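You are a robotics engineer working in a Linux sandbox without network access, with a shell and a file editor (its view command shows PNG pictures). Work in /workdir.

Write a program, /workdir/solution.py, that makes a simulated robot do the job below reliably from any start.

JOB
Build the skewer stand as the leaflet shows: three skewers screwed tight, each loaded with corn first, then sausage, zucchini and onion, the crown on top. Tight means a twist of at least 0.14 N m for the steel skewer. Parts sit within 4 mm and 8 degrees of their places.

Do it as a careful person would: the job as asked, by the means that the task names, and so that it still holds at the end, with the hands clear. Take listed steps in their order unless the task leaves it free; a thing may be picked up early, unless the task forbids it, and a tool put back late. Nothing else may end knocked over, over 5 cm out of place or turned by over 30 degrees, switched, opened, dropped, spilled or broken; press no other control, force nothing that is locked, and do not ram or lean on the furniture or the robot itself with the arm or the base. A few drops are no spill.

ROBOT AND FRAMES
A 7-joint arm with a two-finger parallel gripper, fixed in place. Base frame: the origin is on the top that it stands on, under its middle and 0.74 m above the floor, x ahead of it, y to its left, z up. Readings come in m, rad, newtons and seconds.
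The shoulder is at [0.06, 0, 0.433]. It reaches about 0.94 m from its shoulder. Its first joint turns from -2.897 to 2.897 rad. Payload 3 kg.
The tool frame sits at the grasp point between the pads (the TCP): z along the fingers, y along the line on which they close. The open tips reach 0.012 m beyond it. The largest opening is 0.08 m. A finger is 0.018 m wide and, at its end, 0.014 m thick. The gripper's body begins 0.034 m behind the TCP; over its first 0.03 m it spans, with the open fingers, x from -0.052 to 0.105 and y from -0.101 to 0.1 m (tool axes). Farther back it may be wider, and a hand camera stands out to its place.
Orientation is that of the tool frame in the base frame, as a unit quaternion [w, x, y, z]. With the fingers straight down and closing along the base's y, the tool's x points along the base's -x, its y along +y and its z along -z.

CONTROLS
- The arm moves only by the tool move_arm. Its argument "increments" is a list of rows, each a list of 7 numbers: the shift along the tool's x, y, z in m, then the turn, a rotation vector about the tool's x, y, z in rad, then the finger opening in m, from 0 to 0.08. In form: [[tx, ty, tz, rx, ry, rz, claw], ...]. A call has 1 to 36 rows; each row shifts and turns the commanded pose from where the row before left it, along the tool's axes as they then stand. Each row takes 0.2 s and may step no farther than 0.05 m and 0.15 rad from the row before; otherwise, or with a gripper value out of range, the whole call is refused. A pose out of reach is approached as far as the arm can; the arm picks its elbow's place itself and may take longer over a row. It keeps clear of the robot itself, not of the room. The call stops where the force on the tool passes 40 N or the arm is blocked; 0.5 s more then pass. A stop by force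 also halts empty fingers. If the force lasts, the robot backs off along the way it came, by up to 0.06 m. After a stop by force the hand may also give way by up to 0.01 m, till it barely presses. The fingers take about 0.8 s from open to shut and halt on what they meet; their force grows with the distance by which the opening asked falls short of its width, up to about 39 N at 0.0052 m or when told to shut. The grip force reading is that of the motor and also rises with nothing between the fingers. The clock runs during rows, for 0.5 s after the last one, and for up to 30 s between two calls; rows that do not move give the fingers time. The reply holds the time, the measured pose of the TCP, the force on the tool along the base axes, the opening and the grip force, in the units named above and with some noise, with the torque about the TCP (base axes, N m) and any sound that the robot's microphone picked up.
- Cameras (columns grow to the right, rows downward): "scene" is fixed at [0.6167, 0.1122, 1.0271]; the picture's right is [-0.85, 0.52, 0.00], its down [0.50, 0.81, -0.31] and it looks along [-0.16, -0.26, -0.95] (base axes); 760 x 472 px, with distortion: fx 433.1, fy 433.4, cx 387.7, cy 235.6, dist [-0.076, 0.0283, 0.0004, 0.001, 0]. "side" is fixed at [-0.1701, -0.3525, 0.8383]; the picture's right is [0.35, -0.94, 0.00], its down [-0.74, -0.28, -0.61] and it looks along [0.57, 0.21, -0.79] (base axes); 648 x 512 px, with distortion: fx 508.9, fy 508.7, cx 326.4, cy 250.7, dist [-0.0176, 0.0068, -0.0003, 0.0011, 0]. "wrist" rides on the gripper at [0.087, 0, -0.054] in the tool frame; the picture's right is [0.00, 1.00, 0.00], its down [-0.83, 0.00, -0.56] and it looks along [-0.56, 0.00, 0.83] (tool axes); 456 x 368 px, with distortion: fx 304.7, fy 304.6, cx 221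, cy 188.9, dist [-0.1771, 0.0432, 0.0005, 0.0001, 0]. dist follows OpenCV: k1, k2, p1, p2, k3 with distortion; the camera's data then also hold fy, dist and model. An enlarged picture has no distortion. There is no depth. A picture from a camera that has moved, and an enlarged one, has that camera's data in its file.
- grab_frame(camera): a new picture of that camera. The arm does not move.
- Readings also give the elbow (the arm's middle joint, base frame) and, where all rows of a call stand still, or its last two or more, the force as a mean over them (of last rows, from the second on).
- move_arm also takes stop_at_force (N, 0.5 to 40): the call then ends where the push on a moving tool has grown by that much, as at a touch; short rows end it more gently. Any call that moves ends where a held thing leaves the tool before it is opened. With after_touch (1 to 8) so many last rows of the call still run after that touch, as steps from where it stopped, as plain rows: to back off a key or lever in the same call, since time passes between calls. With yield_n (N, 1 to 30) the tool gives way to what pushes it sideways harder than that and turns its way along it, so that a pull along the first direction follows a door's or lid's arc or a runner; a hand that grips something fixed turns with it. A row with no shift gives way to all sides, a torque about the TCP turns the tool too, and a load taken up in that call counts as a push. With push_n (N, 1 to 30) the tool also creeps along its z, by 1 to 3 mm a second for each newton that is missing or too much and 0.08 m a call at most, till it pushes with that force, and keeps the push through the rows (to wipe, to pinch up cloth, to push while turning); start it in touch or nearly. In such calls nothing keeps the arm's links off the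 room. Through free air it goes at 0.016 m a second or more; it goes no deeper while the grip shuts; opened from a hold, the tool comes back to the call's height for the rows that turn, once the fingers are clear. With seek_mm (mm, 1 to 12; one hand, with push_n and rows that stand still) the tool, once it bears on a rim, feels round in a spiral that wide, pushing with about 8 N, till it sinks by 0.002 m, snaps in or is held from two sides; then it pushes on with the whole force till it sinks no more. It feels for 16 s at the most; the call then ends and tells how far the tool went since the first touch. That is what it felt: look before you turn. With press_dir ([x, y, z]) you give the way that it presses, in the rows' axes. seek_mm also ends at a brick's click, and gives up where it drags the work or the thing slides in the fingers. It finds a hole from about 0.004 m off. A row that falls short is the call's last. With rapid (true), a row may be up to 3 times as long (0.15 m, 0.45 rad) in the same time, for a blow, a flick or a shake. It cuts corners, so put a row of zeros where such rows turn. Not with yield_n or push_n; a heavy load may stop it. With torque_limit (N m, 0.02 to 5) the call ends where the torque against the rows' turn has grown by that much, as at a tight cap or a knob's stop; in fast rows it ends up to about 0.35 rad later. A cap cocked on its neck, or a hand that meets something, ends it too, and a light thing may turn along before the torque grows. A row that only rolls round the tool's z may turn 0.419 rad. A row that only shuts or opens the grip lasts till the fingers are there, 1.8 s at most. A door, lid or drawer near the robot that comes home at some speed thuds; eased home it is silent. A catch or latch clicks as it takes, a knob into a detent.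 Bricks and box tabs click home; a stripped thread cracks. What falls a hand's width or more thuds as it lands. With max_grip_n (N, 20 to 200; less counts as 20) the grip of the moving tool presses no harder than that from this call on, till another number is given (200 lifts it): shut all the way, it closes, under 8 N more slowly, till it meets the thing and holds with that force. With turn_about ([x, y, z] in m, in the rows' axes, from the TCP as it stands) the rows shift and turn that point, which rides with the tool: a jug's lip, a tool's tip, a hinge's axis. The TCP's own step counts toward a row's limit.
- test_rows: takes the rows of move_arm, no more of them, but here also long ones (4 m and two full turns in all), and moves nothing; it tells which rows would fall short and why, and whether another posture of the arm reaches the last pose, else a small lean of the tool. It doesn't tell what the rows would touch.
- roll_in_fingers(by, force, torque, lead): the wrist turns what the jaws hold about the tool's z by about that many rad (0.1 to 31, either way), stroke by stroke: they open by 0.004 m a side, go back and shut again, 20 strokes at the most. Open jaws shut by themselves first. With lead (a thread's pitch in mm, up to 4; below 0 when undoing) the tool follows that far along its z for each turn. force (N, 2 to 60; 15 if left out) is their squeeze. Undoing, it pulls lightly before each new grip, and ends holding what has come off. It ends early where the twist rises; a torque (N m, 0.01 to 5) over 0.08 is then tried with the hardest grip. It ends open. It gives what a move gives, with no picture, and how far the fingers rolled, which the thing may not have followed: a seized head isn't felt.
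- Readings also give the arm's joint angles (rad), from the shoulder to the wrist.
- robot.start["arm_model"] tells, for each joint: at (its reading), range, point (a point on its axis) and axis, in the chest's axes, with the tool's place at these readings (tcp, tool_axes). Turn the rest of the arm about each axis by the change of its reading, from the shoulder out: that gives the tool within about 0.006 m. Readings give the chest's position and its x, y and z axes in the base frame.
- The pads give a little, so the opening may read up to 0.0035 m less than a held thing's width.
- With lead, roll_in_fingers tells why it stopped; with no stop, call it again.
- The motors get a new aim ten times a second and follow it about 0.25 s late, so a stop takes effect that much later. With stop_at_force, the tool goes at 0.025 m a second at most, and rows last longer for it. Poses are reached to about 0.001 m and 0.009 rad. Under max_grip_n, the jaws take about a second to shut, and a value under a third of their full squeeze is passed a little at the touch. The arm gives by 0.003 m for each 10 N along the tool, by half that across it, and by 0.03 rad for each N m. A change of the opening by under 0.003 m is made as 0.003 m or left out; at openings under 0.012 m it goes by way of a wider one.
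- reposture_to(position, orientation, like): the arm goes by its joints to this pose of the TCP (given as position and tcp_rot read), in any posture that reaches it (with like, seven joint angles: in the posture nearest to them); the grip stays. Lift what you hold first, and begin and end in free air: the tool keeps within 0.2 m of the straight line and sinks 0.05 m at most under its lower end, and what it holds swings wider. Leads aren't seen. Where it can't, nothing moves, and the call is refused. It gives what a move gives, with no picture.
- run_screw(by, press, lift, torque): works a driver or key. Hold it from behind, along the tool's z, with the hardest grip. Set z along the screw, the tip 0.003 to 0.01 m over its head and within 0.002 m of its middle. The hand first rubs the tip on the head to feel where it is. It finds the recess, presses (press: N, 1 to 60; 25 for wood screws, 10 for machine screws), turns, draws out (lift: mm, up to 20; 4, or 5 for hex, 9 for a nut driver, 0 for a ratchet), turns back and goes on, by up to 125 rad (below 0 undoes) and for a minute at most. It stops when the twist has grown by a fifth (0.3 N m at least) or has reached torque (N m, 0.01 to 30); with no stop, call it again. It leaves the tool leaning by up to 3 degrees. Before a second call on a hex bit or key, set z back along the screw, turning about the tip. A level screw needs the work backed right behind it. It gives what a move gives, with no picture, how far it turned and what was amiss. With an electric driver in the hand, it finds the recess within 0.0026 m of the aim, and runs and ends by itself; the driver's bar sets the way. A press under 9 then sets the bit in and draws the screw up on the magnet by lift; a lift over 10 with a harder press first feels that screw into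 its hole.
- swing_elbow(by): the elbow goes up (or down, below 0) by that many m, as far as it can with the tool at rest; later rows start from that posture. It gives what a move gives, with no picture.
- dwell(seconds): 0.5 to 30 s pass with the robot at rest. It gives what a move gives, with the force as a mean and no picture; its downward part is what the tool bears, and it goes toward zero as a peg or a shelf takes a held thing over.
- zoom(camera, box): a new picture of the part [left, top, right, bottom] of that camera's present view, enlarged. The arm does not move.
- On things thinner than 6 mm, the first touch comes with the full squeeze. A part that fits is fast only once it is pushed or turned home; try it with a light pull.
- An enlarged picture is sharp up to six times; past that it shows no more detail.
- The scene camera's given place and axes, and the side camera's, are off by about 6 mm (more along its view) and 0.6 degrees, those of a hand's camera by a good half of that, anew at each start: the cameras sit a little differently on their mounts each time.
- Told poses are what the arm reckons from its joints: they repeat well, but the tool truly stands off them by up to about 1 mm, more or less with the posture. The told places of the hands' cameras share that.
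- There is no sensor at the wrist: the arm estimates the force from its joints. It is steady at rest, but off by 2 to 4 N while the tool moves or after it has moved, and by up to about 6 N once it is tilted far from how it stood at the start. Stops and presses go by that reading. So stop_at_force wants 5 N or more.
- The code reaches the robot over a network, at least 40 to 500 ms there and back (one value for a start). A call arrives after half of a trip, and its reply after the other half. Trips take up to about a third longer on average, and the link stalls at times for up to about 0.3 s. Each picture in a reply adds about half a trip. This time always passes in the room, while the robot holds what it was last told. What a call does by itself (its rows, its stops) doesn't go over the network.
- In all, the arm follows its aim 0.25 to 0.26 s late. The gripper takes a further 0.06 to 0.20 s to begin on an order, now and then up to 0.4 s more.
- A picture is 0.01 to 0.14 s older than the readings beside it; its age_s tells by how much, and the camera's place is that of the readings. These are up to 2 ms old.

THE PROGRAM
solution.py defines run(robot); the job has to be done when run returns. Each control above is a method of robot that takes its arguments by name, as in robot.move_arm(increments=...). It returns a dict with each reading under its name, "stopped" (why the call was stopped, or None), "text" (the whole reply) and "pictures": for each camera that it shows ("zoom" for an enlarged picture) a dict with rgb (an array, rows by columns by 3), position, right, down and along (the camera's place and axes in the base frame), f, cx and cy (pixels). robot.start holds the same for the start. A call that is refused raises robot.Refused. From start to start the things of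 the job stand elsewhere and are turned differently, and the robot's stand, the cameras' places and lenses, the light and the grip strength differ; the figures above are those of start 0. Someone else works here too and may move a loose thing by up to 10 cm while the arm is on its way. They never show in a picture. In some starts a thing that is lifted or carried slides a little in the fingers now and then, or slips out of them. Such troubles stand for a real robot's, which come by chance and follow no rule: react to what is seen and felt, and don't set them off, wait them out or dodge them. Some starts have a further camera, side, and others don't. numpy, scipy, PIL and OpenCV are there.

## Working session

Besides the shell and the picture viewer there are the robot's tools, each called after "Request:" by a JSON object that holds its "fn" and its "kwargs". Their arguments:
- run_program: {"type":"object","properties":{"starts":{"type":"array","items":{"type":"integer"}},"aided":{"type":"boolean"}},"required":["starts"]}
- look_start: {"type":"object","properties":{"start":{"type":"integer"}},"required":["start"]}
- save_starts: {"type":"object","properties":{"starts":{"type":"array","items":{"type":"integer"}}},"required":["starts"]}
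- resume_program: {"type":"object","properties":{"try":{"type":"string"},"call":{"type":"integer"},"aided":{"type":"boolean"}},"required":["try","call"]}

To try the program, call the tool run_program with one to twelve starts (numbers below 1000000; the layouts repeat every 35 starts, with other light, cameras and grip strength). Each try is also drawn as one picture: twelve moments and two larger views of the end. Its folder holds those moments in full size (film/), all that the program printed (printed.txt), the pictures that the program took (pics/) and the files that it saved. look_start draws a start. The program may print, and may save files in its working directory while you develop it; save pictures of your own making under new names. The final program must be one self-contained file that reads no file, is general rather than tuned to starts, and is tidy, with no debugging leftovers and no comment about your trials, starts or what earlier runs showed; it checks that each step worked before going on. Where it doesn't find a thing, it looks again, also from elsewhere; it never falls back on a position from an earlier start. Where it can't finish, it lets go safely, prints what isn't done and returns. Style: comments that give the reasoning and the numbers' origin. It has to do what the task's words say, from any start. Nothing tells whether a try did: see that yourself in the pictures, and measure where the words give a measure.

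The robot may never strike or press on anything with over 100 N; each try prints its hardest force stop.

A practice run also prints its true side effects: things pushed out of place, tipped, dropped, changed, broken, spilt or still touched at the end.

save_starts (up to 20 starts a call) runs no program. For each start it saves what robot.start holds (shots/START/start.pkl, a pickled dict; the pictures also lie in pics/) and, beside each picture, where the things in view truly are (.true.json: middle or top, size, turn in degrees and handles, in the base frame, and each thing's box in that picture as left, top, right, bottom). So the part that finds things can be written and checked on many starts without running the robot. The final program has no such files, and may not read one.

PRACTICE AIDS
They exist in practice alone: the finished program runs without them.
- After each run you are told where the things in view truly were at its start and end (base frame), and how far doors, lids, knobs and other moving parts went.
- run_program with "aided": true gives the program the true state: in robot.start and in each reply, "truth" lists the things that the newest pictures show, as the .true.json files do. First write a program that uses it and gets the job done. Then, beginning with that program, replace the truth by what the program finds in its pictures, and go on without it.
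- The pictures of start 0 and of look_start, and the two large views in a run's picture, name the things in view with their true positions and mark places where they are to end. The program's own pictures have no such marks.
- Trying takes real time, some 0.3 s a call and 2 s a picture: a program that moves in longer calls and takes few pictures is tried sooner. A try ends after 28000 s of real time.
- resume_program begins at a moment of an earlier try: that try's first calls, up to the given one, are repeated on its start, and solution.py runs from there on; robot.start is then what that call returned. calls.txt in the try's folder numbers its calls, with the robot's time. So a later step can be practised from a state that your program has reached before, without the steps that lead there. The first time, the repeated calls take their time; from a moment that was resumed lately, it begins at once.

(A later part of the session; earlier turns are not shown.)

```bash
cd /workdir && cp -r src src_058 && wc -l src/*.py && cat src/a_base.py src/f_world.py
```

```text
   90 src/a_base.py
  105 src/b_view.py
   85 src/c_room.py
  133 src/d_fit.py
  131 src/e_spot.py
   55 src/e_tshapes.py
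  214 src/f_world.py
  143 src/g_arm.py
  342 src/h_plan.py
  256 src/i_scout.py
  180 src/j_hand.py
  173 src/k_job.py
 1907 total
"""Build the upright skewer stand of the leaflet.

The hand camera surveys the table, is calibrated on the pan, and then looks at each part
again just before it is taken and just before it is put on. Lengths are in m, angles in
rad; a pose is a 4 x 4 matrix. Sizes of parts, room and hand were measured in calibrated
pictures, except where a comment names the robot's description.
"""
from collections import namedtuple
from contextlib import suppress
from copy import copy
from functools import cache, partial
from itertools import chain, permutations, product, repeat

import cv2
import numpy as np
from scipy.spatial import cKDTree
from scipy.spatial.transform import Rotation

UP = np.array([0.0, 0.0, 1.0])
TURN = 2 * np.pi


# ---------------------------------------------------------------------------- geometry

def pose(position=(0, 0, 0), turn=(0, 0, 0)):
    """A pose from a position and either a rotation vector or a matrix of axes."""
    result = np.eye(4)
    result[:3, :3] = turn if np.ndim(turn) == 2 else Rotation.from_rotvec(turn).as_matrix()
    result[:3, 3] = position
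    return result


def place(frame, points):
    return np.asarray(points) @ frame[:3, :3].T + frame[:3, 3]


def inverse(frame):
    return pose(-frame[:3, 3] @ frame[:3, :3], frame[:3, :3].T)


def shifted(frame, by):
    return pose(by) @ frame


def rotation_vector(matrix):
    return Rotation.from_matrix(matrix[:3, :3]).as_rotvec()


def unit(vectors):
    return vectors / (np.linalg.norm(vectors, axis=-1, keepdims=True) + 1e-12)


def dot(a, b):
    return (a * b).sum(-1, keepdims=True)


def heading(vector):
    return np.arctan2(vector[1], vector[0])


def level(angle):
    """The level unit vector with this heading."""
    return np.stack([np.cos(angle), np.sin(angle), np.zeros_like(angle)], -1)


def wrap(angle, period=TURN):
    return (angle + period / 2) % period - period / 2


def tilt(frame):
    return np.arccos(np.clip(frame[2, 2], -1, 1))


def apart(a, b):
    """Distance on the table's plane."""
    return np.linalg.norm(np.asarray(a)[..., :2] - np.asarray(b)[..., :2], axis=-1)


def circle(radius, height, count=48, centre=(0, 0, 0)):
    return radius * level(np.arange(count) * TURN / count) + height * UP + centre


def line(start, end, step):
    count = int(np.ceil(np.linalg.norm(np.subtract(end, start)) / step)) + 1
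    return np.linspace(start, end, count)


def ramp(value, low, high):
    """0 at low, 1 at high and straight between."""
    return np.clip((value - low) / (high - low), 0, 1)


# ---------------------------------------------------------------------------- clearance

SHOULDER = np.array([0.06, 0.0, 0.433])  # from the robot's description
# Twist is the hand's heading less that of the arm; at 0 the camera is on the robot's side.
# The last joint allows -119 to 209 degrees, of which 14 at each end are kept in reserve.
TWIST_MIDDLE, TWIST_PLAY = np.radians(45), np.radians(150)
PLATE = np.array([[-0.19, -0.13, 0.06], [0.157, 0.217, 0.102]])  # the robot's foot plate
THIRDS = np.array([pose(turn=k * TURN / 3 * UP) for k in range(3)])
AMPLE = 0.03  # any wider gap is as good as this one


class Box:
    """A block in some frame's axes, with its edges rounded by a radius."""

    def __init__(self, low, high, frame=np.eye(4), rounding=0.0):
        self.pose, self.rounding = frame @ pose(np.add(low, high) / 2), rounding
        self.half = (np.subtract(high, low) / 2 - rounding).clip(0)
        self.corners = place(self.pose, np.unique(self.half * list(product((-1, 1), repeat=3)), axis=0))

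    def distance_within(self, points):
        """Distance of points given in the block's own axes; below 0 inside."""
        beyond = abs(points) - self.half
        return np.linalg.norm(beyond.clip(0), axis=-1) + beyond.max(-1).clip(max=0) - self.rounding

    def distance(self, points):
        return self.distance_within(place(inverse(self.pose), points))


def hand_boxes(opening):
    """The hand and wrist in tool axes."""
    boxes = [
        Box((-0.022, -0.102, -0.10), (0.022, 0.102, -0.034), rounding=0.008),  # body
        Box((-0.053, -0.015, -0.083), (-0.02, 0.015, -0.045), rounding=0.003),  # cable socket
        Box((0.02, -0.005, -0.098), (0.085, 0.005, -0.071)),  # camera stalk
        Box((-0.013,) * 3, (0.013,) * 3, pose((0.094, 0, -0.068), (0, -0.597, 0))),  # camera
        Box((-0.044, -0.044, -0.156), (0.044, 0.044, -0.104), rounding=0.026),  # last link
        Box((-0.03, -0.094, -0.145), (0.03, 0, -0.10), rounding=0.02),  # its grip
        Box((-0.007, 0.03, -0.128), (0.007, 0.098, -0.09), rounding=0.007),  # the cable
        Box((-0.046, -0.046, -0.30), (0.046, 0.046, -0.11), rounding=0.046),  # its motor
    ]
    for side in (pose(), pose(turn=np.pi * UP)):
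        boxes.append(Box((-0.009, opening / 2, -0.012), (0.009, opening / 2 + 0.014, 0.012), side))
        boxes.append(Box((-0.011, opening / 2, -0.037), (0.011, opening / 2 + 0.027, -0.012), side))
    return boxes


def drums(kind):
    """A part as upright cylinders: the middle of each one's underside, its radius and its height."""
    if kind in FOODS:
        return [(np.zeros(3), *FOODS[kind][:2])]
    if kind == "skewer":
        return [(np.zeros(3), FOOT_RADIUS, FOOT_HEIGHT), (np.zeros(3), ROD_RADIUS, SKEWER_LENGTH)]
    if kind == "pan":
        return ([(np.zeros(3), PAN_RADIUS, PAN_HEIGHT)]
                + [((HANDLE_END - 0.01, side * (HANDLE_SIDE - 0.01), 0), 0.011, PAN_HEIGHT) for side in (-1, 1)]
                + [(stud, ROD_RADIUS, STUD_TOP) for stud in -circle(STUD_CIRCLE, 0, 3)])
    return ([(np.zeros(3), KNOB_RADIUS, KNOB_TOP)]
            + [(ring, RING_RADIUS, RING_HEIGHT) for ring in circle(STUD_CIRCLE, 0, 3)]
            + [(arm, 0.007, 2 * RING_HEIGHT) for arm in circle(STUD_CIRCLE / 2, 0, 3)])


def part_boxes(kind, frame):
    return [Box((-radius, -radius, 0), (radius, radius, height), frame @ pose(middle), min(radius, height) / 2.5)
            for middle, radius, height in drums(kind)]


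@cache
def part_points(kind):
    """Points on a part's surface, 0.012 apart at most, so that no finger fits between."""
    return np.vstack([circle(radius, z, 3 + int(radius / 0.002), middle)
                      for middle, radius, height in drums(kind) for z in line([0], [height], 0.012)[:, 0]])


def hide_part(view, kind, frame):
    for middle, radius, height in drums(kind):
        view.hide(place(frame, np.vstack([circle(radius + 0.002, z, 12, middle) for z in (-0.001, height + 0.002)])))


class Posture:
    """The arm's posture for each of some tool poses, with the elbow up or swung to the left.

    The lengths are those of the arm's model: 0.327 from shoulder to elbow, 0.393 on to the
    wrist, 0.088 across to the last joint and 0.207 along that to the TCP. The forearm's own
    axis runs 0.212 rad steeper than the line from elbow to wrist.
    """
    UPPER, FORE, STRETCHED = 0.3266, 0.3928, 0.7194

    def __init__(self, tools, swing=0.0):
        axis = tools[:, :3, 2]
        behind = tools[:, :3, 3] - 0.207 * axis
        hinge = left = unit(np.cross(UP, behind - SHOULDER))
        for _ in range(4):
            aside = unit(np.cross(hinge, axis))
            wrist = behind + 0.088 * aside
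            span = np.linalg.norm(wrist - SHOULDER, axis=1, keepdims=True)
            out, left = (wrist - SHOULDER) / span, unit(np.cross(UP, wrist - SHOULDER))
            above = np.cos(swing) * np.cross(out, left) + np.sin(swing) * left
            left = np.cross(above, out)
            bend = np.arccos(((span ** 2 + self.FORE ** 2 - self.UPPER ** 2) / (2 * span * self.FORE)).clip(-1, 1))
            forearm = np.cos(bend + 0.212) * out - np.sin(bend + 0.212) * above
            # Where forearm and tool are nearly in line, the elbow gives way instead of the hinge.
            across = np.cross(forearm, axis)
            hinge = unit(across * np.sign(dot(across, left)) + 0.25 * left)
        elbow = wrist - self.FORE * (np.cos(bend) * out - np.sin(bend) * above)
        self.wrist, self.span = wrist, span[:, 0]
        self.wrist_bend = np.arctan2(dot(np.cross(forearm, axis), hinge), dot(forearm, axis))[:, 0]
        self.twist = np.arctan2(-dot(tools[:, :3, 0], hinge), dot(tools[:, :3, 0], aside))[:, 0]
        balls = [(wrist - back * forearm + side * hinge, 0.05)  # the forearm bulges to the left
                 for back in (0, 0.08, 0.16) for side in (0, 0.04, 0.08)]
        # Rather than bend the wrist backward, the arm may roll its forearm round the tool's axis.
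        for roll in np.outer((-1.9, -1.3, -0.65, 0.65, 1.3, 1.9), ramp(self.wrist_bend, 0.15, -0.2)):
            bulge = behind + Rotation.from_rotvec(roll[:, None] * axis).apply(wrist + 0.08 * hinge - behind)
            balls.append((bulge, 0.05))
        balls += [(wrist - back * forearm, 0.065) for back in (0.24, 0.32)]
        balls += [(elbow + side * left, 0.07) for side in (-0.05, 0.05)]
        self.balls = np.stack([centre for centre, _ in balls], 1)
        self.radii = np.array([radius for _, radius in balls])

    def possible(self):
        """Whether the joints allow each pose: their ranges in the model, less a margin."""
        return ((self.span > 0.222) & (self.span < self.STRETCHED - 0.003) & (self.wrist_bend > -0.45)
                & (abs(wrap(self.twist - TWIST_MIDDLE)) < TWIST_PLAY))


class Room:
    """What stands fast: blocks, and points on the thin things that could poke the hand's flat sides."""

    def __init__(self, corner, leaflet, board):
        self.corner, self.frames = corner, (leaflet, board)
        slope = pose((LEAFLET_FOOT, 0, 0), (0, -LEAFLET_LEAN, 0))
        length = LEAFLET_TOP / np.cos(LEAFLET_LEAN)
        self.card = Box((-0.006, LEAFLET_FROM, 0), (0, LEAFLET_TO, length), leaflet @ slope)
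        self.prop = Box((-0.13, LEAFLET_FROM + OVERHANG, 0), (0, LEAFLET_TO - OVERHANG, length), leaflet @ slope)
        self.board, self.plate = Box(*BOARD, board), Box(*PLATE)
        self.fixtures = [
            Box((-1, -1, -1), (2, 0, 2), corner),  # side wall
            Box((-1, -1, -1), (-0.005, 2, 2), corner),  # back wall
            Box((-1, 0.3, 0.23), (0.03, 2, 2), corner),  # its window frame
            self.card, self.prop,
            Box((-0.13, WORK_WIDTH, 0), (0, 2, length), corner @ slope),  # the other leaflet
            Box((0, WORK_WIDTH, 0), (0.52, 2, 0.13), corner),  # the jars
        ]
        self.robot = [self.plate, Box((-0.085, -0.085, -0.43), (0.085, 0.085, 0.1), pose(SHOULDER), 0.085)]
        rim = self.plate.corners[[1, 3, 7, 5, 1]]
        inward = line([0], [OVERHANG], 0.01)[:, 0]
        ends = product([-0.002], [*LEAFLET_FROM + inward, *LEAFLET_TO - inward], line([0], [length], 0.01)[:, 0])
        self.points = np.vstack([place(leaflet @ slope, list(ends))]
                                + [line(a, b, 0.012) - drop * UP for a, b in zip(rim, rim[1:]) for drop in (0, 0.04)])

    def distance(self, points, blocks=None):
        return np.min([block.distance(points) for block in blocks or self.fixtures + self.robot], 0)

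    def headroom(self, points):
        """How far points are above the table or the cutting board."""
        return np.minimum(points[..., 2], self.board.distance(points))

    def past_board(self, points):
        """How far points lie beyond the board's edge, seen from above; below 0 on the board."""
        return (abs(place(inverse(self.board.pose), points)) - self.board.half)[..., :2].max(-1)

    def flat(self, frame):
        """A part's pose, laid flat on the board or, at least half a foot's radius from it, on the table."""
        height = BOARD_HEIGHT * (self.past_board(frame[:3, 3]) < FOOT_RADIUS / 2)
        return pose((*frame[:2, 3], height), heading(frame[:3, 0]) * UP)

    def rests(self, kind, frame):
        """How a part seen about here may lie, the likeliest first: flat, or propped on the board's edge."""
        spot, found = frame[:3, 3] * [1, 1, 0], [self.flat(frame)]
        local, half, beyond = place(inverse(self.board.pose), spot) * [1, 1, 0], self.board.half, self.past_board(spot)
        if kind in FOODS and FOOT_RADIUS / 2 < beyond < FOODS[kind].radius + 0.015:
            radius, height = FOODS[kind][:2]
            outward = self.board.pose[:3, :3] @ unit((local - local.clip(0.01 - half, half - 0.01)) * [1, 1, 0])
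            # Propped up, its top face lies about 0.007 farther out than its underside.
            lean = np.arctan(BOARD_HEIGHT / (radius + np.clip(beyond - 0.007, 0, radius)))
            propped = pose(spot + np.sin(lean) * (radius * UP - height * outward), lean * np.cross(UP, outward))
            found.insert(0 if beyond < radius + 0.003 else 1, propped)
        return found

    def in_line(self, eye, point):
        """Whether neither the leaflet nor the plate lies between an eye and a point."""
        return self.distance(line(eye, point, 0.005), [self.card, self.prop, self.plate]).min() > 0

    def on_table(self, point, margin=0.0):
        x, y, _ = place(inverse(self.corner), point)
        return margin < x < TABLE_DEPTH - margin and margin < y < WORK_WIDTH - margin

    def clearance(self, tools, boxes, points):
        """For each tool pose, the least gap from arm and boxes to the room or these points."""
        gap = least_over_corners(self.distance, tools, boxes)
        points = np.vstack([points, self.points])
        tall = cKDTree(points[points[:, 2] > PLATE[1, 2] + 0.001])
        for swing in (-0.15, 0.3):  # on the way down the elbow drifts, mostly to the left
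            arm = Posture(tools, swing)
            to_arm = np.minimum(self.distance(arm.balls, self.fixtures), tall.query(arm.balls)[0]) - arm.radii
            gap = np.minimum(gap, to_arm.min(1))
        tree = cKDTree(points)
        for box in boxes:
            # Only points that could narrow the gap count, and none where the hand is deep in something.
            frames = tools @ box.pose
            reach = (np.linalg.norm(box.half) + box.rounding + gap.clip(0, AMPLE)) * (gap > -0.01)
            near = tree.query_ball_point(frames[:, :3, 3], reach, return_sorted=False)
            owner = np.repeat(np.arange(len(tools)), [len(some) for some in near])
            offset = points[np.fromiter(chain(*near), int)] - frames[owner, :3, 3]
            np.minimum.at(gap, owner, box.distance_within(np.einsum("ni,nij->nj", offset, frames[owner, :3, :3])))
        return np.minimum(gap, AMPLE)


def least_over_corners(distance, tools, boxes):
    """For each tool pose, the least of a distance over the rounded corners of these boxes."""
    corners = np.vstack([box.corners for box in boxes])
    rounding = np.concatenate([np.full(len(box.corners), box.rounding) for box in boxes])
    return (distance(corners @ tools[:, :3, :3].transpose(0, 2, 1) + tools[:, None, :3, 3]) - rounding).min(1)
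```

```bash
cd /workdir && cat src/h_plan.py
```

```text
# ---------------------------------------------------------------------------- planning

SEATED, THREAD_START = 0.014, 0.017  # underside of a skewer that is screwed home, or only set on
TIPS = SEATED + SKEWER_LENGTH
NEEDED = {"skewer": 3, **{kind: 3 for kind in FOODS}, "crown": 1}
LEVELS = dict(zip(NEEDED, np.cumsum([SEATED, FOOT_HEIGHT, *(food.height for food in FOODS.values())])))
HOVER = 0.21  # with the TCP this high, the fingers pass 0.028 over the tips
NEAR = 0.045  # the last look is taken this far before a grip
ABOVE = 0.008  # a held part is lined up this far over what it goes on
RELEASE = 0.012  # the fingers open this much wider than a part to let it go
ENOUGH, LEAST = 0.012, 0.002  # a gap that covers all errors of the plan, and the least that is tried
REGRIP = 0.008  # what it costs, weighed as lost gap, to set a part down and take it anew
# Height of the TCP over a part's underside, and the width held there. The fingertips stay
# 0.004 over the table; a skewer's tip stays 0.015 short of the hand's body.
GRIPS = {"skewer": (0.136, 2 * ROD_RADIUS), "crown": (0.025, 2 * KNOB_RADIUS),
         **{kind: (0.016, 2 * food.radius) for kind, food in FOODS.items()}}
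YAWS = np.array([pose(turn=angle * UP) for angle in np.radians(np.arange(0, 360, 7.5))])
SURE = 0.6  # belief in a part: one close look at a real one gives about this, a false one far less
# A plan's path runs from its goal back up; its work is the turn or the pull that is made there.
Plan = namedtuple("Plan", "merit gap path opening work", defaults=[None])
Route = namedtuple("Route", "gap path")


class Part:
    """A part and its pose: in the base frame, or in tool axes while it is held."""

    def __init__(self, kind, frame, belief=1.0):
        self.kind, self.pose, self.belief = kind, frame, belief
        self.seen_from = np.inf  # the distance of the look that gave the pose
        self.misses = 0  # how often the hand has come for it in vain

    @property
    def spot(self):
        return self.pose[:3, 3]


def backed(tools, directions, distance):
    result = np.array(tools)
    result[..., :3, 3] += directions * distance
    return result


def ways_out(tools, aside=None):
    """Paths from these poses up to HOVER: along the fingers, straight up, outward, or aside."""
    along, up = -tools[:, :3, 2], np.broadcast_to(UP, (len(tools), 3))
    outward = unit(UP + unit((tools[:, :3, 3] - SHOULDER) * [1, 1, 0]))
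    ways = [(along, along), (along, up), (up, up), (along, outward)]
    if aside is not None:
        ways.append((unit(aside + 0.5 * up), unit(aside + 3 * up)))
    paths = []
    for first, then in ways:
        near = backed(tools, first, NEAR)
        top = backed(near, then, (HOVER - near[:, 2, 3:]).clip(0) / then[:, 2:])
        stops = [tools + (near - tools) * share for share in (0, 0.5, 1)]
        paths.append(np.stack(stops + [near + (top - near) * share for share in (0.25, 0.5, 0.75, 1)], 1))
    return np.concatenate(paths)


def descents(tools, drop):
    """Upright paths of this length that end in these poses."""
    return np.stack([backed(tools, UP, rise) for rise in np.linspace(0, drop, 2 + int(drop / 0.03))], 1)


def turn_between(tools, other):
    return Rotation.from_matrix(tools[:, :3, :3] @ other[:3, :3].T).magnitude()


def best_first(plans):
    return sorted((plan for plan in plans if plan.gap > LEAST), key=lambda plan: -plan.merit)


class Layout:
    """What is known to be where, and the ways for the hand between it."""

    def __init__(self, room, pan=None):
        self.room, self.pan = room, pan
        self.loose = []
        self.order = (0, 1, 2)  # the studs in the order of work, in thirds of a turn from the handle's opposite
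        self.stacks = [[], [], []]  # the kinds on each stud, from the bottom up; the crown counts to the last
        self.bumps = []  # tool poses at which the arm met something that no plan foresaw

    def stud(self, index, height=0.0):
        return self.pan @ pose(STUD_CIRCLE * level(np.pi + self.order[index] * TURN / 3) + height * UP)

    def home(self, kind, index):
        """Where a part belongs on the stand."""
        return self.pan @ pose(LEVELS[kind] * UP, np.pi * UP) if kind == "crown" else self.stud(index, LEVELS[kind])

    def built(self, without=None):
        """The parts on the stand, but for those on the stud of that number."""
        return [Part(kind, self.home(kind, index))
                for index, stack in enumerate(self.stacks) if index != without for kind in stack]

    def missing(self, kind):
        return NEEDED[kind] - sum(stack.count(kind) for stack in self.stacks)

    def likely(self):
        """The loose parts that are sure, and as many doubtful ones as are still missing."""
        parts = []
        for kind in NEEDED:
            missing = self.missing(kind)
            known = sorted((part for part in self.loose if part.kind == kind), key=lambda part: -part.belief)
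            parts += [part for rank, part in enumerate(known) if rank < missing or missing and part.belief >= SURE]
        return parts

    def points(self, without=None):
        """Points on everything but one loose part, or but what is on the stud of that number."""
        parts = self.likely()
        if isinstance(without, Part):  # whatever else is thought to be in its very place is a mistake
            parts = [part for part in parts if apart(part.spot, without.spot) > 0.02]
        parts += [] if self.pan is None else [Part("pan", self.pan), *self.built(without)]
        return np.vstack([np.zeros((0, 3))] + [place(part.pose, part_points(part.kind)) for part in parts])

    def gaps(self, paths, opening, held=None, without=None, joints=True):
        """The least gap along each path; -1 where the table or, if asked, the joints forbid it."""
        hand, count = hand_boxes(opening), paths.shape[1]
        free = least_over_corners(self.room.headroom, paths[:, 0], hand) > 0.0015
        if joints:
            free &= Posture(paths.reshape(-1, 4, 4)).possible().reshape(-1, count).all(1)
        gaps, points = np.where(free, AMPLE, -1.0), self.points(without)
        boxes = hand + (part_boxes(held.kind, held.pose) if held else [])
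        for tools in (paths[:, :1], paths[:, 1:]):  # most paths fail at their goal already
            live = gaps > 0
            if tools[live].size:
                least = self.room.clearance(tools[live].reshape(-1, 4, 4), boxes, points).reshape(live.sum(), -1).min(1)
                gaps[live] = np.minimum(gaps[live], least)
        return gaps

    def merits(self, paths, gaps):
        """How good paths are. A gap counts in full up to ENOUGH; all else is weighed as lost gap."""
        arm, ends = Posture(paths[:, 0]), paths[:, 0]
        merit = np.minimum(gaps, ENOUGH) + 0.1 * gaps
        merit -= 0.003 * ramp(abs(wrap(arm.twist - TWIST_MIDDLE)), TWIST_PLAY - 0.5, TWIST_PLAY)
        merit -= 0.006 * (ramp(arm.span, 0.69, arm.STRETCHED) + ramp(arm.span, 0.26, 0.22))
        # A folded arm, or a wrist that is nearly straight, makes the elbow swing far aside.
        merit -= 0.003 * ramp(arm.span, 0.34, 0.22) + 0.003 * ramp(arm.wrist_bend, 0.6, 0.0)
        for bump in self.bumps:
            merit -= 0.01 * ramp(apart(ends[:, :3, 3], bump[:3, 3]), 0.1, 0.05) * ramp(turn_between(ends, bump), 0.8, 0)
        return merit

    def ranked(self, paths, opening, cost, like, **options):
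        """The best plans for these paths. Between equals, little turning from like wins."""
        gaps = self.gaps(paths, opening, **options)
        merit = self.merits(paths, gaps) - cost - 0.0003 * turn_between(paths[:, 0], like)
        return [Plan(merit[k], gaps[k], paths[k], opening) for k in np.argsort(-merit)[:6]]

    def plan_take(self, part, like, puts=None):
        """Ways to grip a part, best first; puts gives the ways to put on a part that is held so.

        The hand leans only as far as it must: for reach, or to clear a wall or the robot.
        A slice at the very end of the reach is taken a little high and short of its middle.
        """
        height, width = GRIPS[part.kind]
        opening, found = min(width + 0.018, 0.08), []
        # On the skewers the fingers must stand between the crown's arms: the camera is over one, or opposite.
        turns, yaws = (YAWS[:9:8], THIRDS) if part.kind == "crown" else (YAWS[:1], YAWS)
        for lean in (0, 0.15, 0.3, 0.45, 0.6, 0.75):
            if any(plan.merit > ENOUGH + 0.001 - 0.008 * lean for plan in found):
                break
            spots = [(0, 0)] + ([(0, 0.004), (0.004, 0.004)] if part.kind in FOODS else [])
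            for turn, pitch, (short, high) in product(turns, {lean, -min(lean, 0.45)}, spots):
                rise = 0 if part.kind == "skewer" else max(high, 0.006 * np.sin(lean))
                grip = turn @ pose((short, 0, height + rise)) @ FINGERS_DOWN @ pose(turn=(0, pitch, 0))
                cost = 0.008 * lean + 0.5 * (short + high)
                if puts:
                    later = [plan.merit for plan in puts(Part(part.kind, inverse(grip)))]
                    cost += np.clip(ENOUGH - max(later, default=-1), 0, REGRIP)
                found += self.ranked(ways_out(part.pose @ yaws @ grip), opening, cost, like, without=part)
        return best_first(found)

    def best_pull(self, part, like):
        """The shift along the table that makes a slice easiest to grip; None if none makes it easier."""
        def ease(shift):
            moved, trial = Part(part.kind, shifted(part.pose, shift)), copy(self)
            trial.loose = [moved if other is part else other for other in self.loose]
            plans = trial.plan_take(moved, like)
            return max([plan.merit for plan in plans], default=-1) - 0.03 * np.linalg.norm(shift)

        others, pulls = cKDTree(self.points(part)), []
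        for length, angle in product((0.03, 0.06, 0.09), bearing(part.spot) + np.radians(np.arange(90, 271, 22.5))):
            rims = np.vstack([circle(FOODS[part.kind].radius, 0.005, 16, part.spot + share * length * level(angle))
                              for share in (0.4, 0.7, 1)])
            level_way = np.ptp(self.room.headroom(rims)) < 0.001
            if level_way and min(others.query(rims)[0].min(), self.room.distance(rims).min()) > 0.008:
                pulls.append(length * level(angle))
        eases = [ease(pull) for pull in pulls]
        return pulls[np.argmax(eases)] if max(eases, default=-1) > ease(np.zeros(3)) + 0.003 else None

    def plan_drag(self, part, pull, like):
        """Ways to pull a slice out of a nook with the corner of one fingertip in its hole, best first.

        The other finger leads, so the hand's wide body stays 0.04 farther out than for a grip.
        Rolled by 0.1 the corner dips by over 0.001, and the leading finger clears the board.
        """
        found, yaws = [], np.concatenate([YAWS @ pose(turn=k * TURN / len(YAWS) / 3 * UP) for k in range(3)])
        for side, roll, pitch in product((-1, 1), (0.1, 0.2), (-0.3, -0.2, -0.14, 0.14, 0.2, 0.3)):
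            hand = pose(turn=(0, pitch, 0)) @ pose((-np.copysign(0.009, pitch), side * 0.04, 0.012)) @ FINGERS_DOWN
            strokes = np.stack([
                shifted(part.pose, share * pull) @ yaws
                @ pose((top_of(part.kind) - 0.001) * UP, (-side * np.interp(share, (0, 1 / 3), (roll, 0.1)), 0, 0)) @ hand
                for share in np.linspace(0, 1, 7)], 1)
            strokes = strokes[side * strokes[:, -1, :3, 1] @ unit(pull) > 0.5]
            after = np.concatenate([strokes, descents(strokes[:, -1], 0.1)], 1)
            gaps = self.gaps(after.reshape(-1, 1, 4, 4), 0.08, without=part).reshape(len(after), -1).min(1)
            for k in [k for k in np.argsort(-gaps)[:12] if gaps[k] > LEAST]:
                cost = 0.008 * (roll + abs(abs(pitch) - 0.2)) + max(ENOUGH - gaps[k], 0)
                found += [plan._replace(work=inverse(strokes[k, 0]) @ strokes[k]) for plan in self.ranked(
                    ways_out(strokes[k, :1], unit(pull)), 0.08, cost, like, without=part)]
        return best_first(found)

    def adapted(self, plan, planned, part):
        """A plan to take a part, moved to the part's newest pose; None if it is no longer good there."""
        middle = GRIPS[part.kind][0] * UP
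        turn = rotation_vector(part.pose @ inverse(planned))
        if part.kind != "crown":
            turn = np.cross(planned[:3, 2], part.pose[:3, 2])
        change = pose(place(part.pose, middle), turn) @ pose(-place(planned, middle))
        path = change @ plan.path
        gap = self.gaps(path[None], plan.opening, without=part)[0]
        good = gap > max(LEAST, min(plan.gap, ENOUGH) - 0.004) and np.linalg.norm(turn) < 0.1
        return plan._replace(gap=gap, path=path) if good and apart(part.spot, planned[:3, 3]) < 0.02 else None

    def plan_put(self, held, goal, entry, like, **options):
        """Ways to lower a held part straight down to a goal, from just over the height entry."""
        tools = goal @ (THIRDS if held.kind == "crown" else YAWS) @ inverse(held.pose)
        paths = descents(tools, entry + ABOVE - goal[2, 3])
        # With the camera over the stand, the stacks would hide the pan's outline.
        inward = unit((self.pan - goal)[:3, 3] * [1, 1, 0]) * (held.kind != "crown")
        cost = 0.002 * (tools[:, :3, 0] @ inward).clip(0)
        return best_first(self.ranked(paths, GRIPS[held.kind][1] + RELEASE, cost, like, **options))

    def plan_load(self, held, index, like):
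        """Ways to thread a slice on a skewer, till the tip is 0.01 short of the hand's body.

        The crown is brought right down, unless the hand has to lean too far for that.
        """
        if held.kind == "crown":
            home = self.home("crown", index)
            return self.plan_put(held, home, TIPS, like) or self.plan_put(held, shifted(home, 0.015 * UP), TIPS, like)
        depth = 0.024 + inverse(held.pose)[2, 3]
        return self.plan_put(held, self.stud(index, TIPS - depth), TIPS, like, without=index)

    def plan_turn(self, index, grip, drop, opening, sweeps):
        """Ways to come down by drop to a grip (in a stud's axes) and turn clockwise about the stud.

        Of the sweeps given (as steps of YAWS), a longer one wins if there is room for it.
        """
        paths = descents(self.stud(index) @ YAWS[::-1] @ grip, drop)
        gaps = self.gaps(paths, opening, without=index)
        ease = self.merits(paths, gaps)
        found = []
        for sweep in sweeps:
            least_gap, least_ease = (np.min([np.roll(values, -k) for k in range(sweep + 1)], 0)
                                     for values in (gaps, ease))
            first, angle = least_ease.argmax(), sweep * TURN / len(YAWS)
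            found.append(Plan(least_ease[first] + 0.003 * np.log(angle), least_gap[first], paths[first], opening, angle))
        return found

    def plan_strokes(self, index, held=None):
        """Ways to spin a skewer down by its rod, best first: one that is held, or that is on its stud."""
        if held and tilt(held.pose) < np.pi - 0.65:
            return []  # the fingers would hide its foot from the camera
        height = GRIPS["skewer"][0]
        grips = [inverse(held.pose)] if held else [
            pose(height * UP) @ FINGERS_DOWN @ pose(turn=(0, pitch, 0)) for pitch in (0, 0.3, 0.45, 0.6)]
        drop = STUD_TOP + ABOVE - THREAD_START if held else HOVER - height - THREAD_START
        return best_first([one for grip in grips for one in self.plan_turn(
            index, pose(THREAD_START * UP) @ grip, drop, 0.02, range(8, 37, 4))])

    def plan_tighten(self, index):
        """Ways to grip a skewer's foot with the fingertips and turn it by 45 degrees, best first.

        The hand leans by 37 degrees, so that the rod passes 0.007 in front of its body, and
        rolls by 7 degrees, so that it passes 0.003 beside the camera's stalk. The deeper the
        pads reach down the foot, the better they hold; the tips stay 0.004 over the pan's floor.
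        Rolled to the first side they hold a little better, and half the sweep is a last resort.
        """
        found = []
        for (side, side_cost), (sweep, sweep_cost) in product(((1, 0), (-1, 0.003)), ((6, 0), (3, ENOUGH))):
            rod = unit(np.array([0.75, 0.15 * side, -1]))
            turn = Rotation.align_vectors([UP, (1, 0, 0)], [rod, (1, 0, 0)], weights=[np.inf, 1])[0].as_matrix()
            plan, = self.plan_turn(index, pose((-0.004, 0, 0.031), turn), HOVER - 0.025, 0.04, [sweep])
            found.append(plan._replace(merit=plan.merit - side_cost - sweep_cost))
        return best_first(found)

    def best_order(self):
        """The order of the studs in which the hand best reaches each foot between the skewers before."""
        def merit(order, index):
            trial = Layout(self.room, self.pan)
            trial.order, trial.stacks = order, [["skewer"]] * index
            return max((plan.merit for plan in trial.plan_tighten(index)), default=-1)

        return max(permutations(range(3)), key=lambda order: min(merit(order, index) for index in range(3)))

    def route(self, start, goal, opening, held=None):
        """Poses from one place over the table to another: the lowest arc with room to spare."""
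        hang = max(0.012, GRIPS[held.kind][0]) if held else 0.012
        ends = self.gaps(np.array([[start], [goal]]), opening, held, joints=False)
        best_gap, best = -np.inf, None
        for height, (inner, outer), (most_twist, most_lean) in product(
                (TIPS + hang + 0.025, 0.29, 0.35, 0.43), ((0, 1), (0.36, 0.6), (0.38, 0.42)),
                ((np.pi, np.pi), (TWIST_PLAY - 0.2, 0))):
            low = (-np.pi, inner, height, TWIST_MIDDLE - most_twist, -most_lean, -most_lean)
            high = (np.pi, outer, 1, TWIST_MIDDLE + most_twist, most_lean, most_lean)
            vias = [from_polar(polar(end).clip(low, high)) for end in (start, goal)]
            legs = arc(start, vias[0]), arc(*vias) + arc(vias[1], goal)
            # Wherever the hand is, it must get away: the first leg need only get no nearer to anything.
            first, rest = (self.gaps(np.array(leg)[:, None], opening, held, joints=leg is legs[1]).min() for leg in legs)
            gap, path = min(rest, first + max(0, 2 * LEAST - ends[0])), legs[0] + legs[1]
            if gap > best_gap + 0.001:
                best_gap, best = gap, path
            if gap >= max(min(0.025, *(ends - 0.001)), 2 * LEAST):
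                break
        return Route(best_gap, best)

    def vantage(self, point, used):
        """A pose from which the camera sees a place well, away from the eyes used before."""
        tools = np.array([
            hand_pose(SHOULDER * [1, 1, 0] + radius * level(bearing(point) + aside) + height * UP, twist, pitch)
            for aside, radius, height, twist, pitch in product(
                (-0.3, 0, 0.3), (0.33, 0.42, 0.51, 0.6), (0.24, 0.31), TURN / 4 * np.arange(-1, 3), (0, 0.3, 0.55))])
        # The camera's place and axis in the tool frame, from the robot's description.
        eyes, axes = tools[:, :3] @ (0.087, 0, -0.054, 1), tools[:, :3, :3] @ (-0.56, 0, 0.83)
        sight = unit(point - eyes)
        cost = np.linalg.norm(point - eyes, axis=1) + 0.8 * (1 - dot(sight, axes)[:, 0]) + 0.6 * (1 + sight[:, 2])
        cost += sum(0.2 * ramp(np.linalg.norm(eyes - eye, axis=1), 0.15, 0.0) for eye in used)
        gaps = self.gaps(tools[:, None], 0.08)
        return next((tools[k] for k in np.argsort(cost) if gaps[k] > 0.025 and self.room.in_line(eyes[k], point)), None)

    def free_places(self, kind, near):
        """Level places with room for a part and the fingers, nearest first. Steel shows only on wood."""
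        places = plan_grid(SHOULDER, 0.6, 0.03, 0.0).reshape(-1, 3)
        places = places[ramp(apart(places, SHOULDER), 0.36, 0.56) % 1 > 0]
        places = places[[self.room.on_table(one, 0.1) for one in places]]
        beyond = self.room.past_board(places)
        places[beyond < 0, 2] = BOARD_HEIGHT
        room = np.minimum(cKDTree(self.points()[:, :2]).query(places[:, :2])[0], self.room.distance(places) - 0.06)
        room = np.minimum(room, (abs(beyond) if kind in FOODS else beyond) + 0.01)
        room[apart(places, self.pan[:3, 3]) < PAN_RADIUS] = 0
        return places[np.argsort(0.05 * apart(places, near) - np.minimum(room, 0.08))]
```

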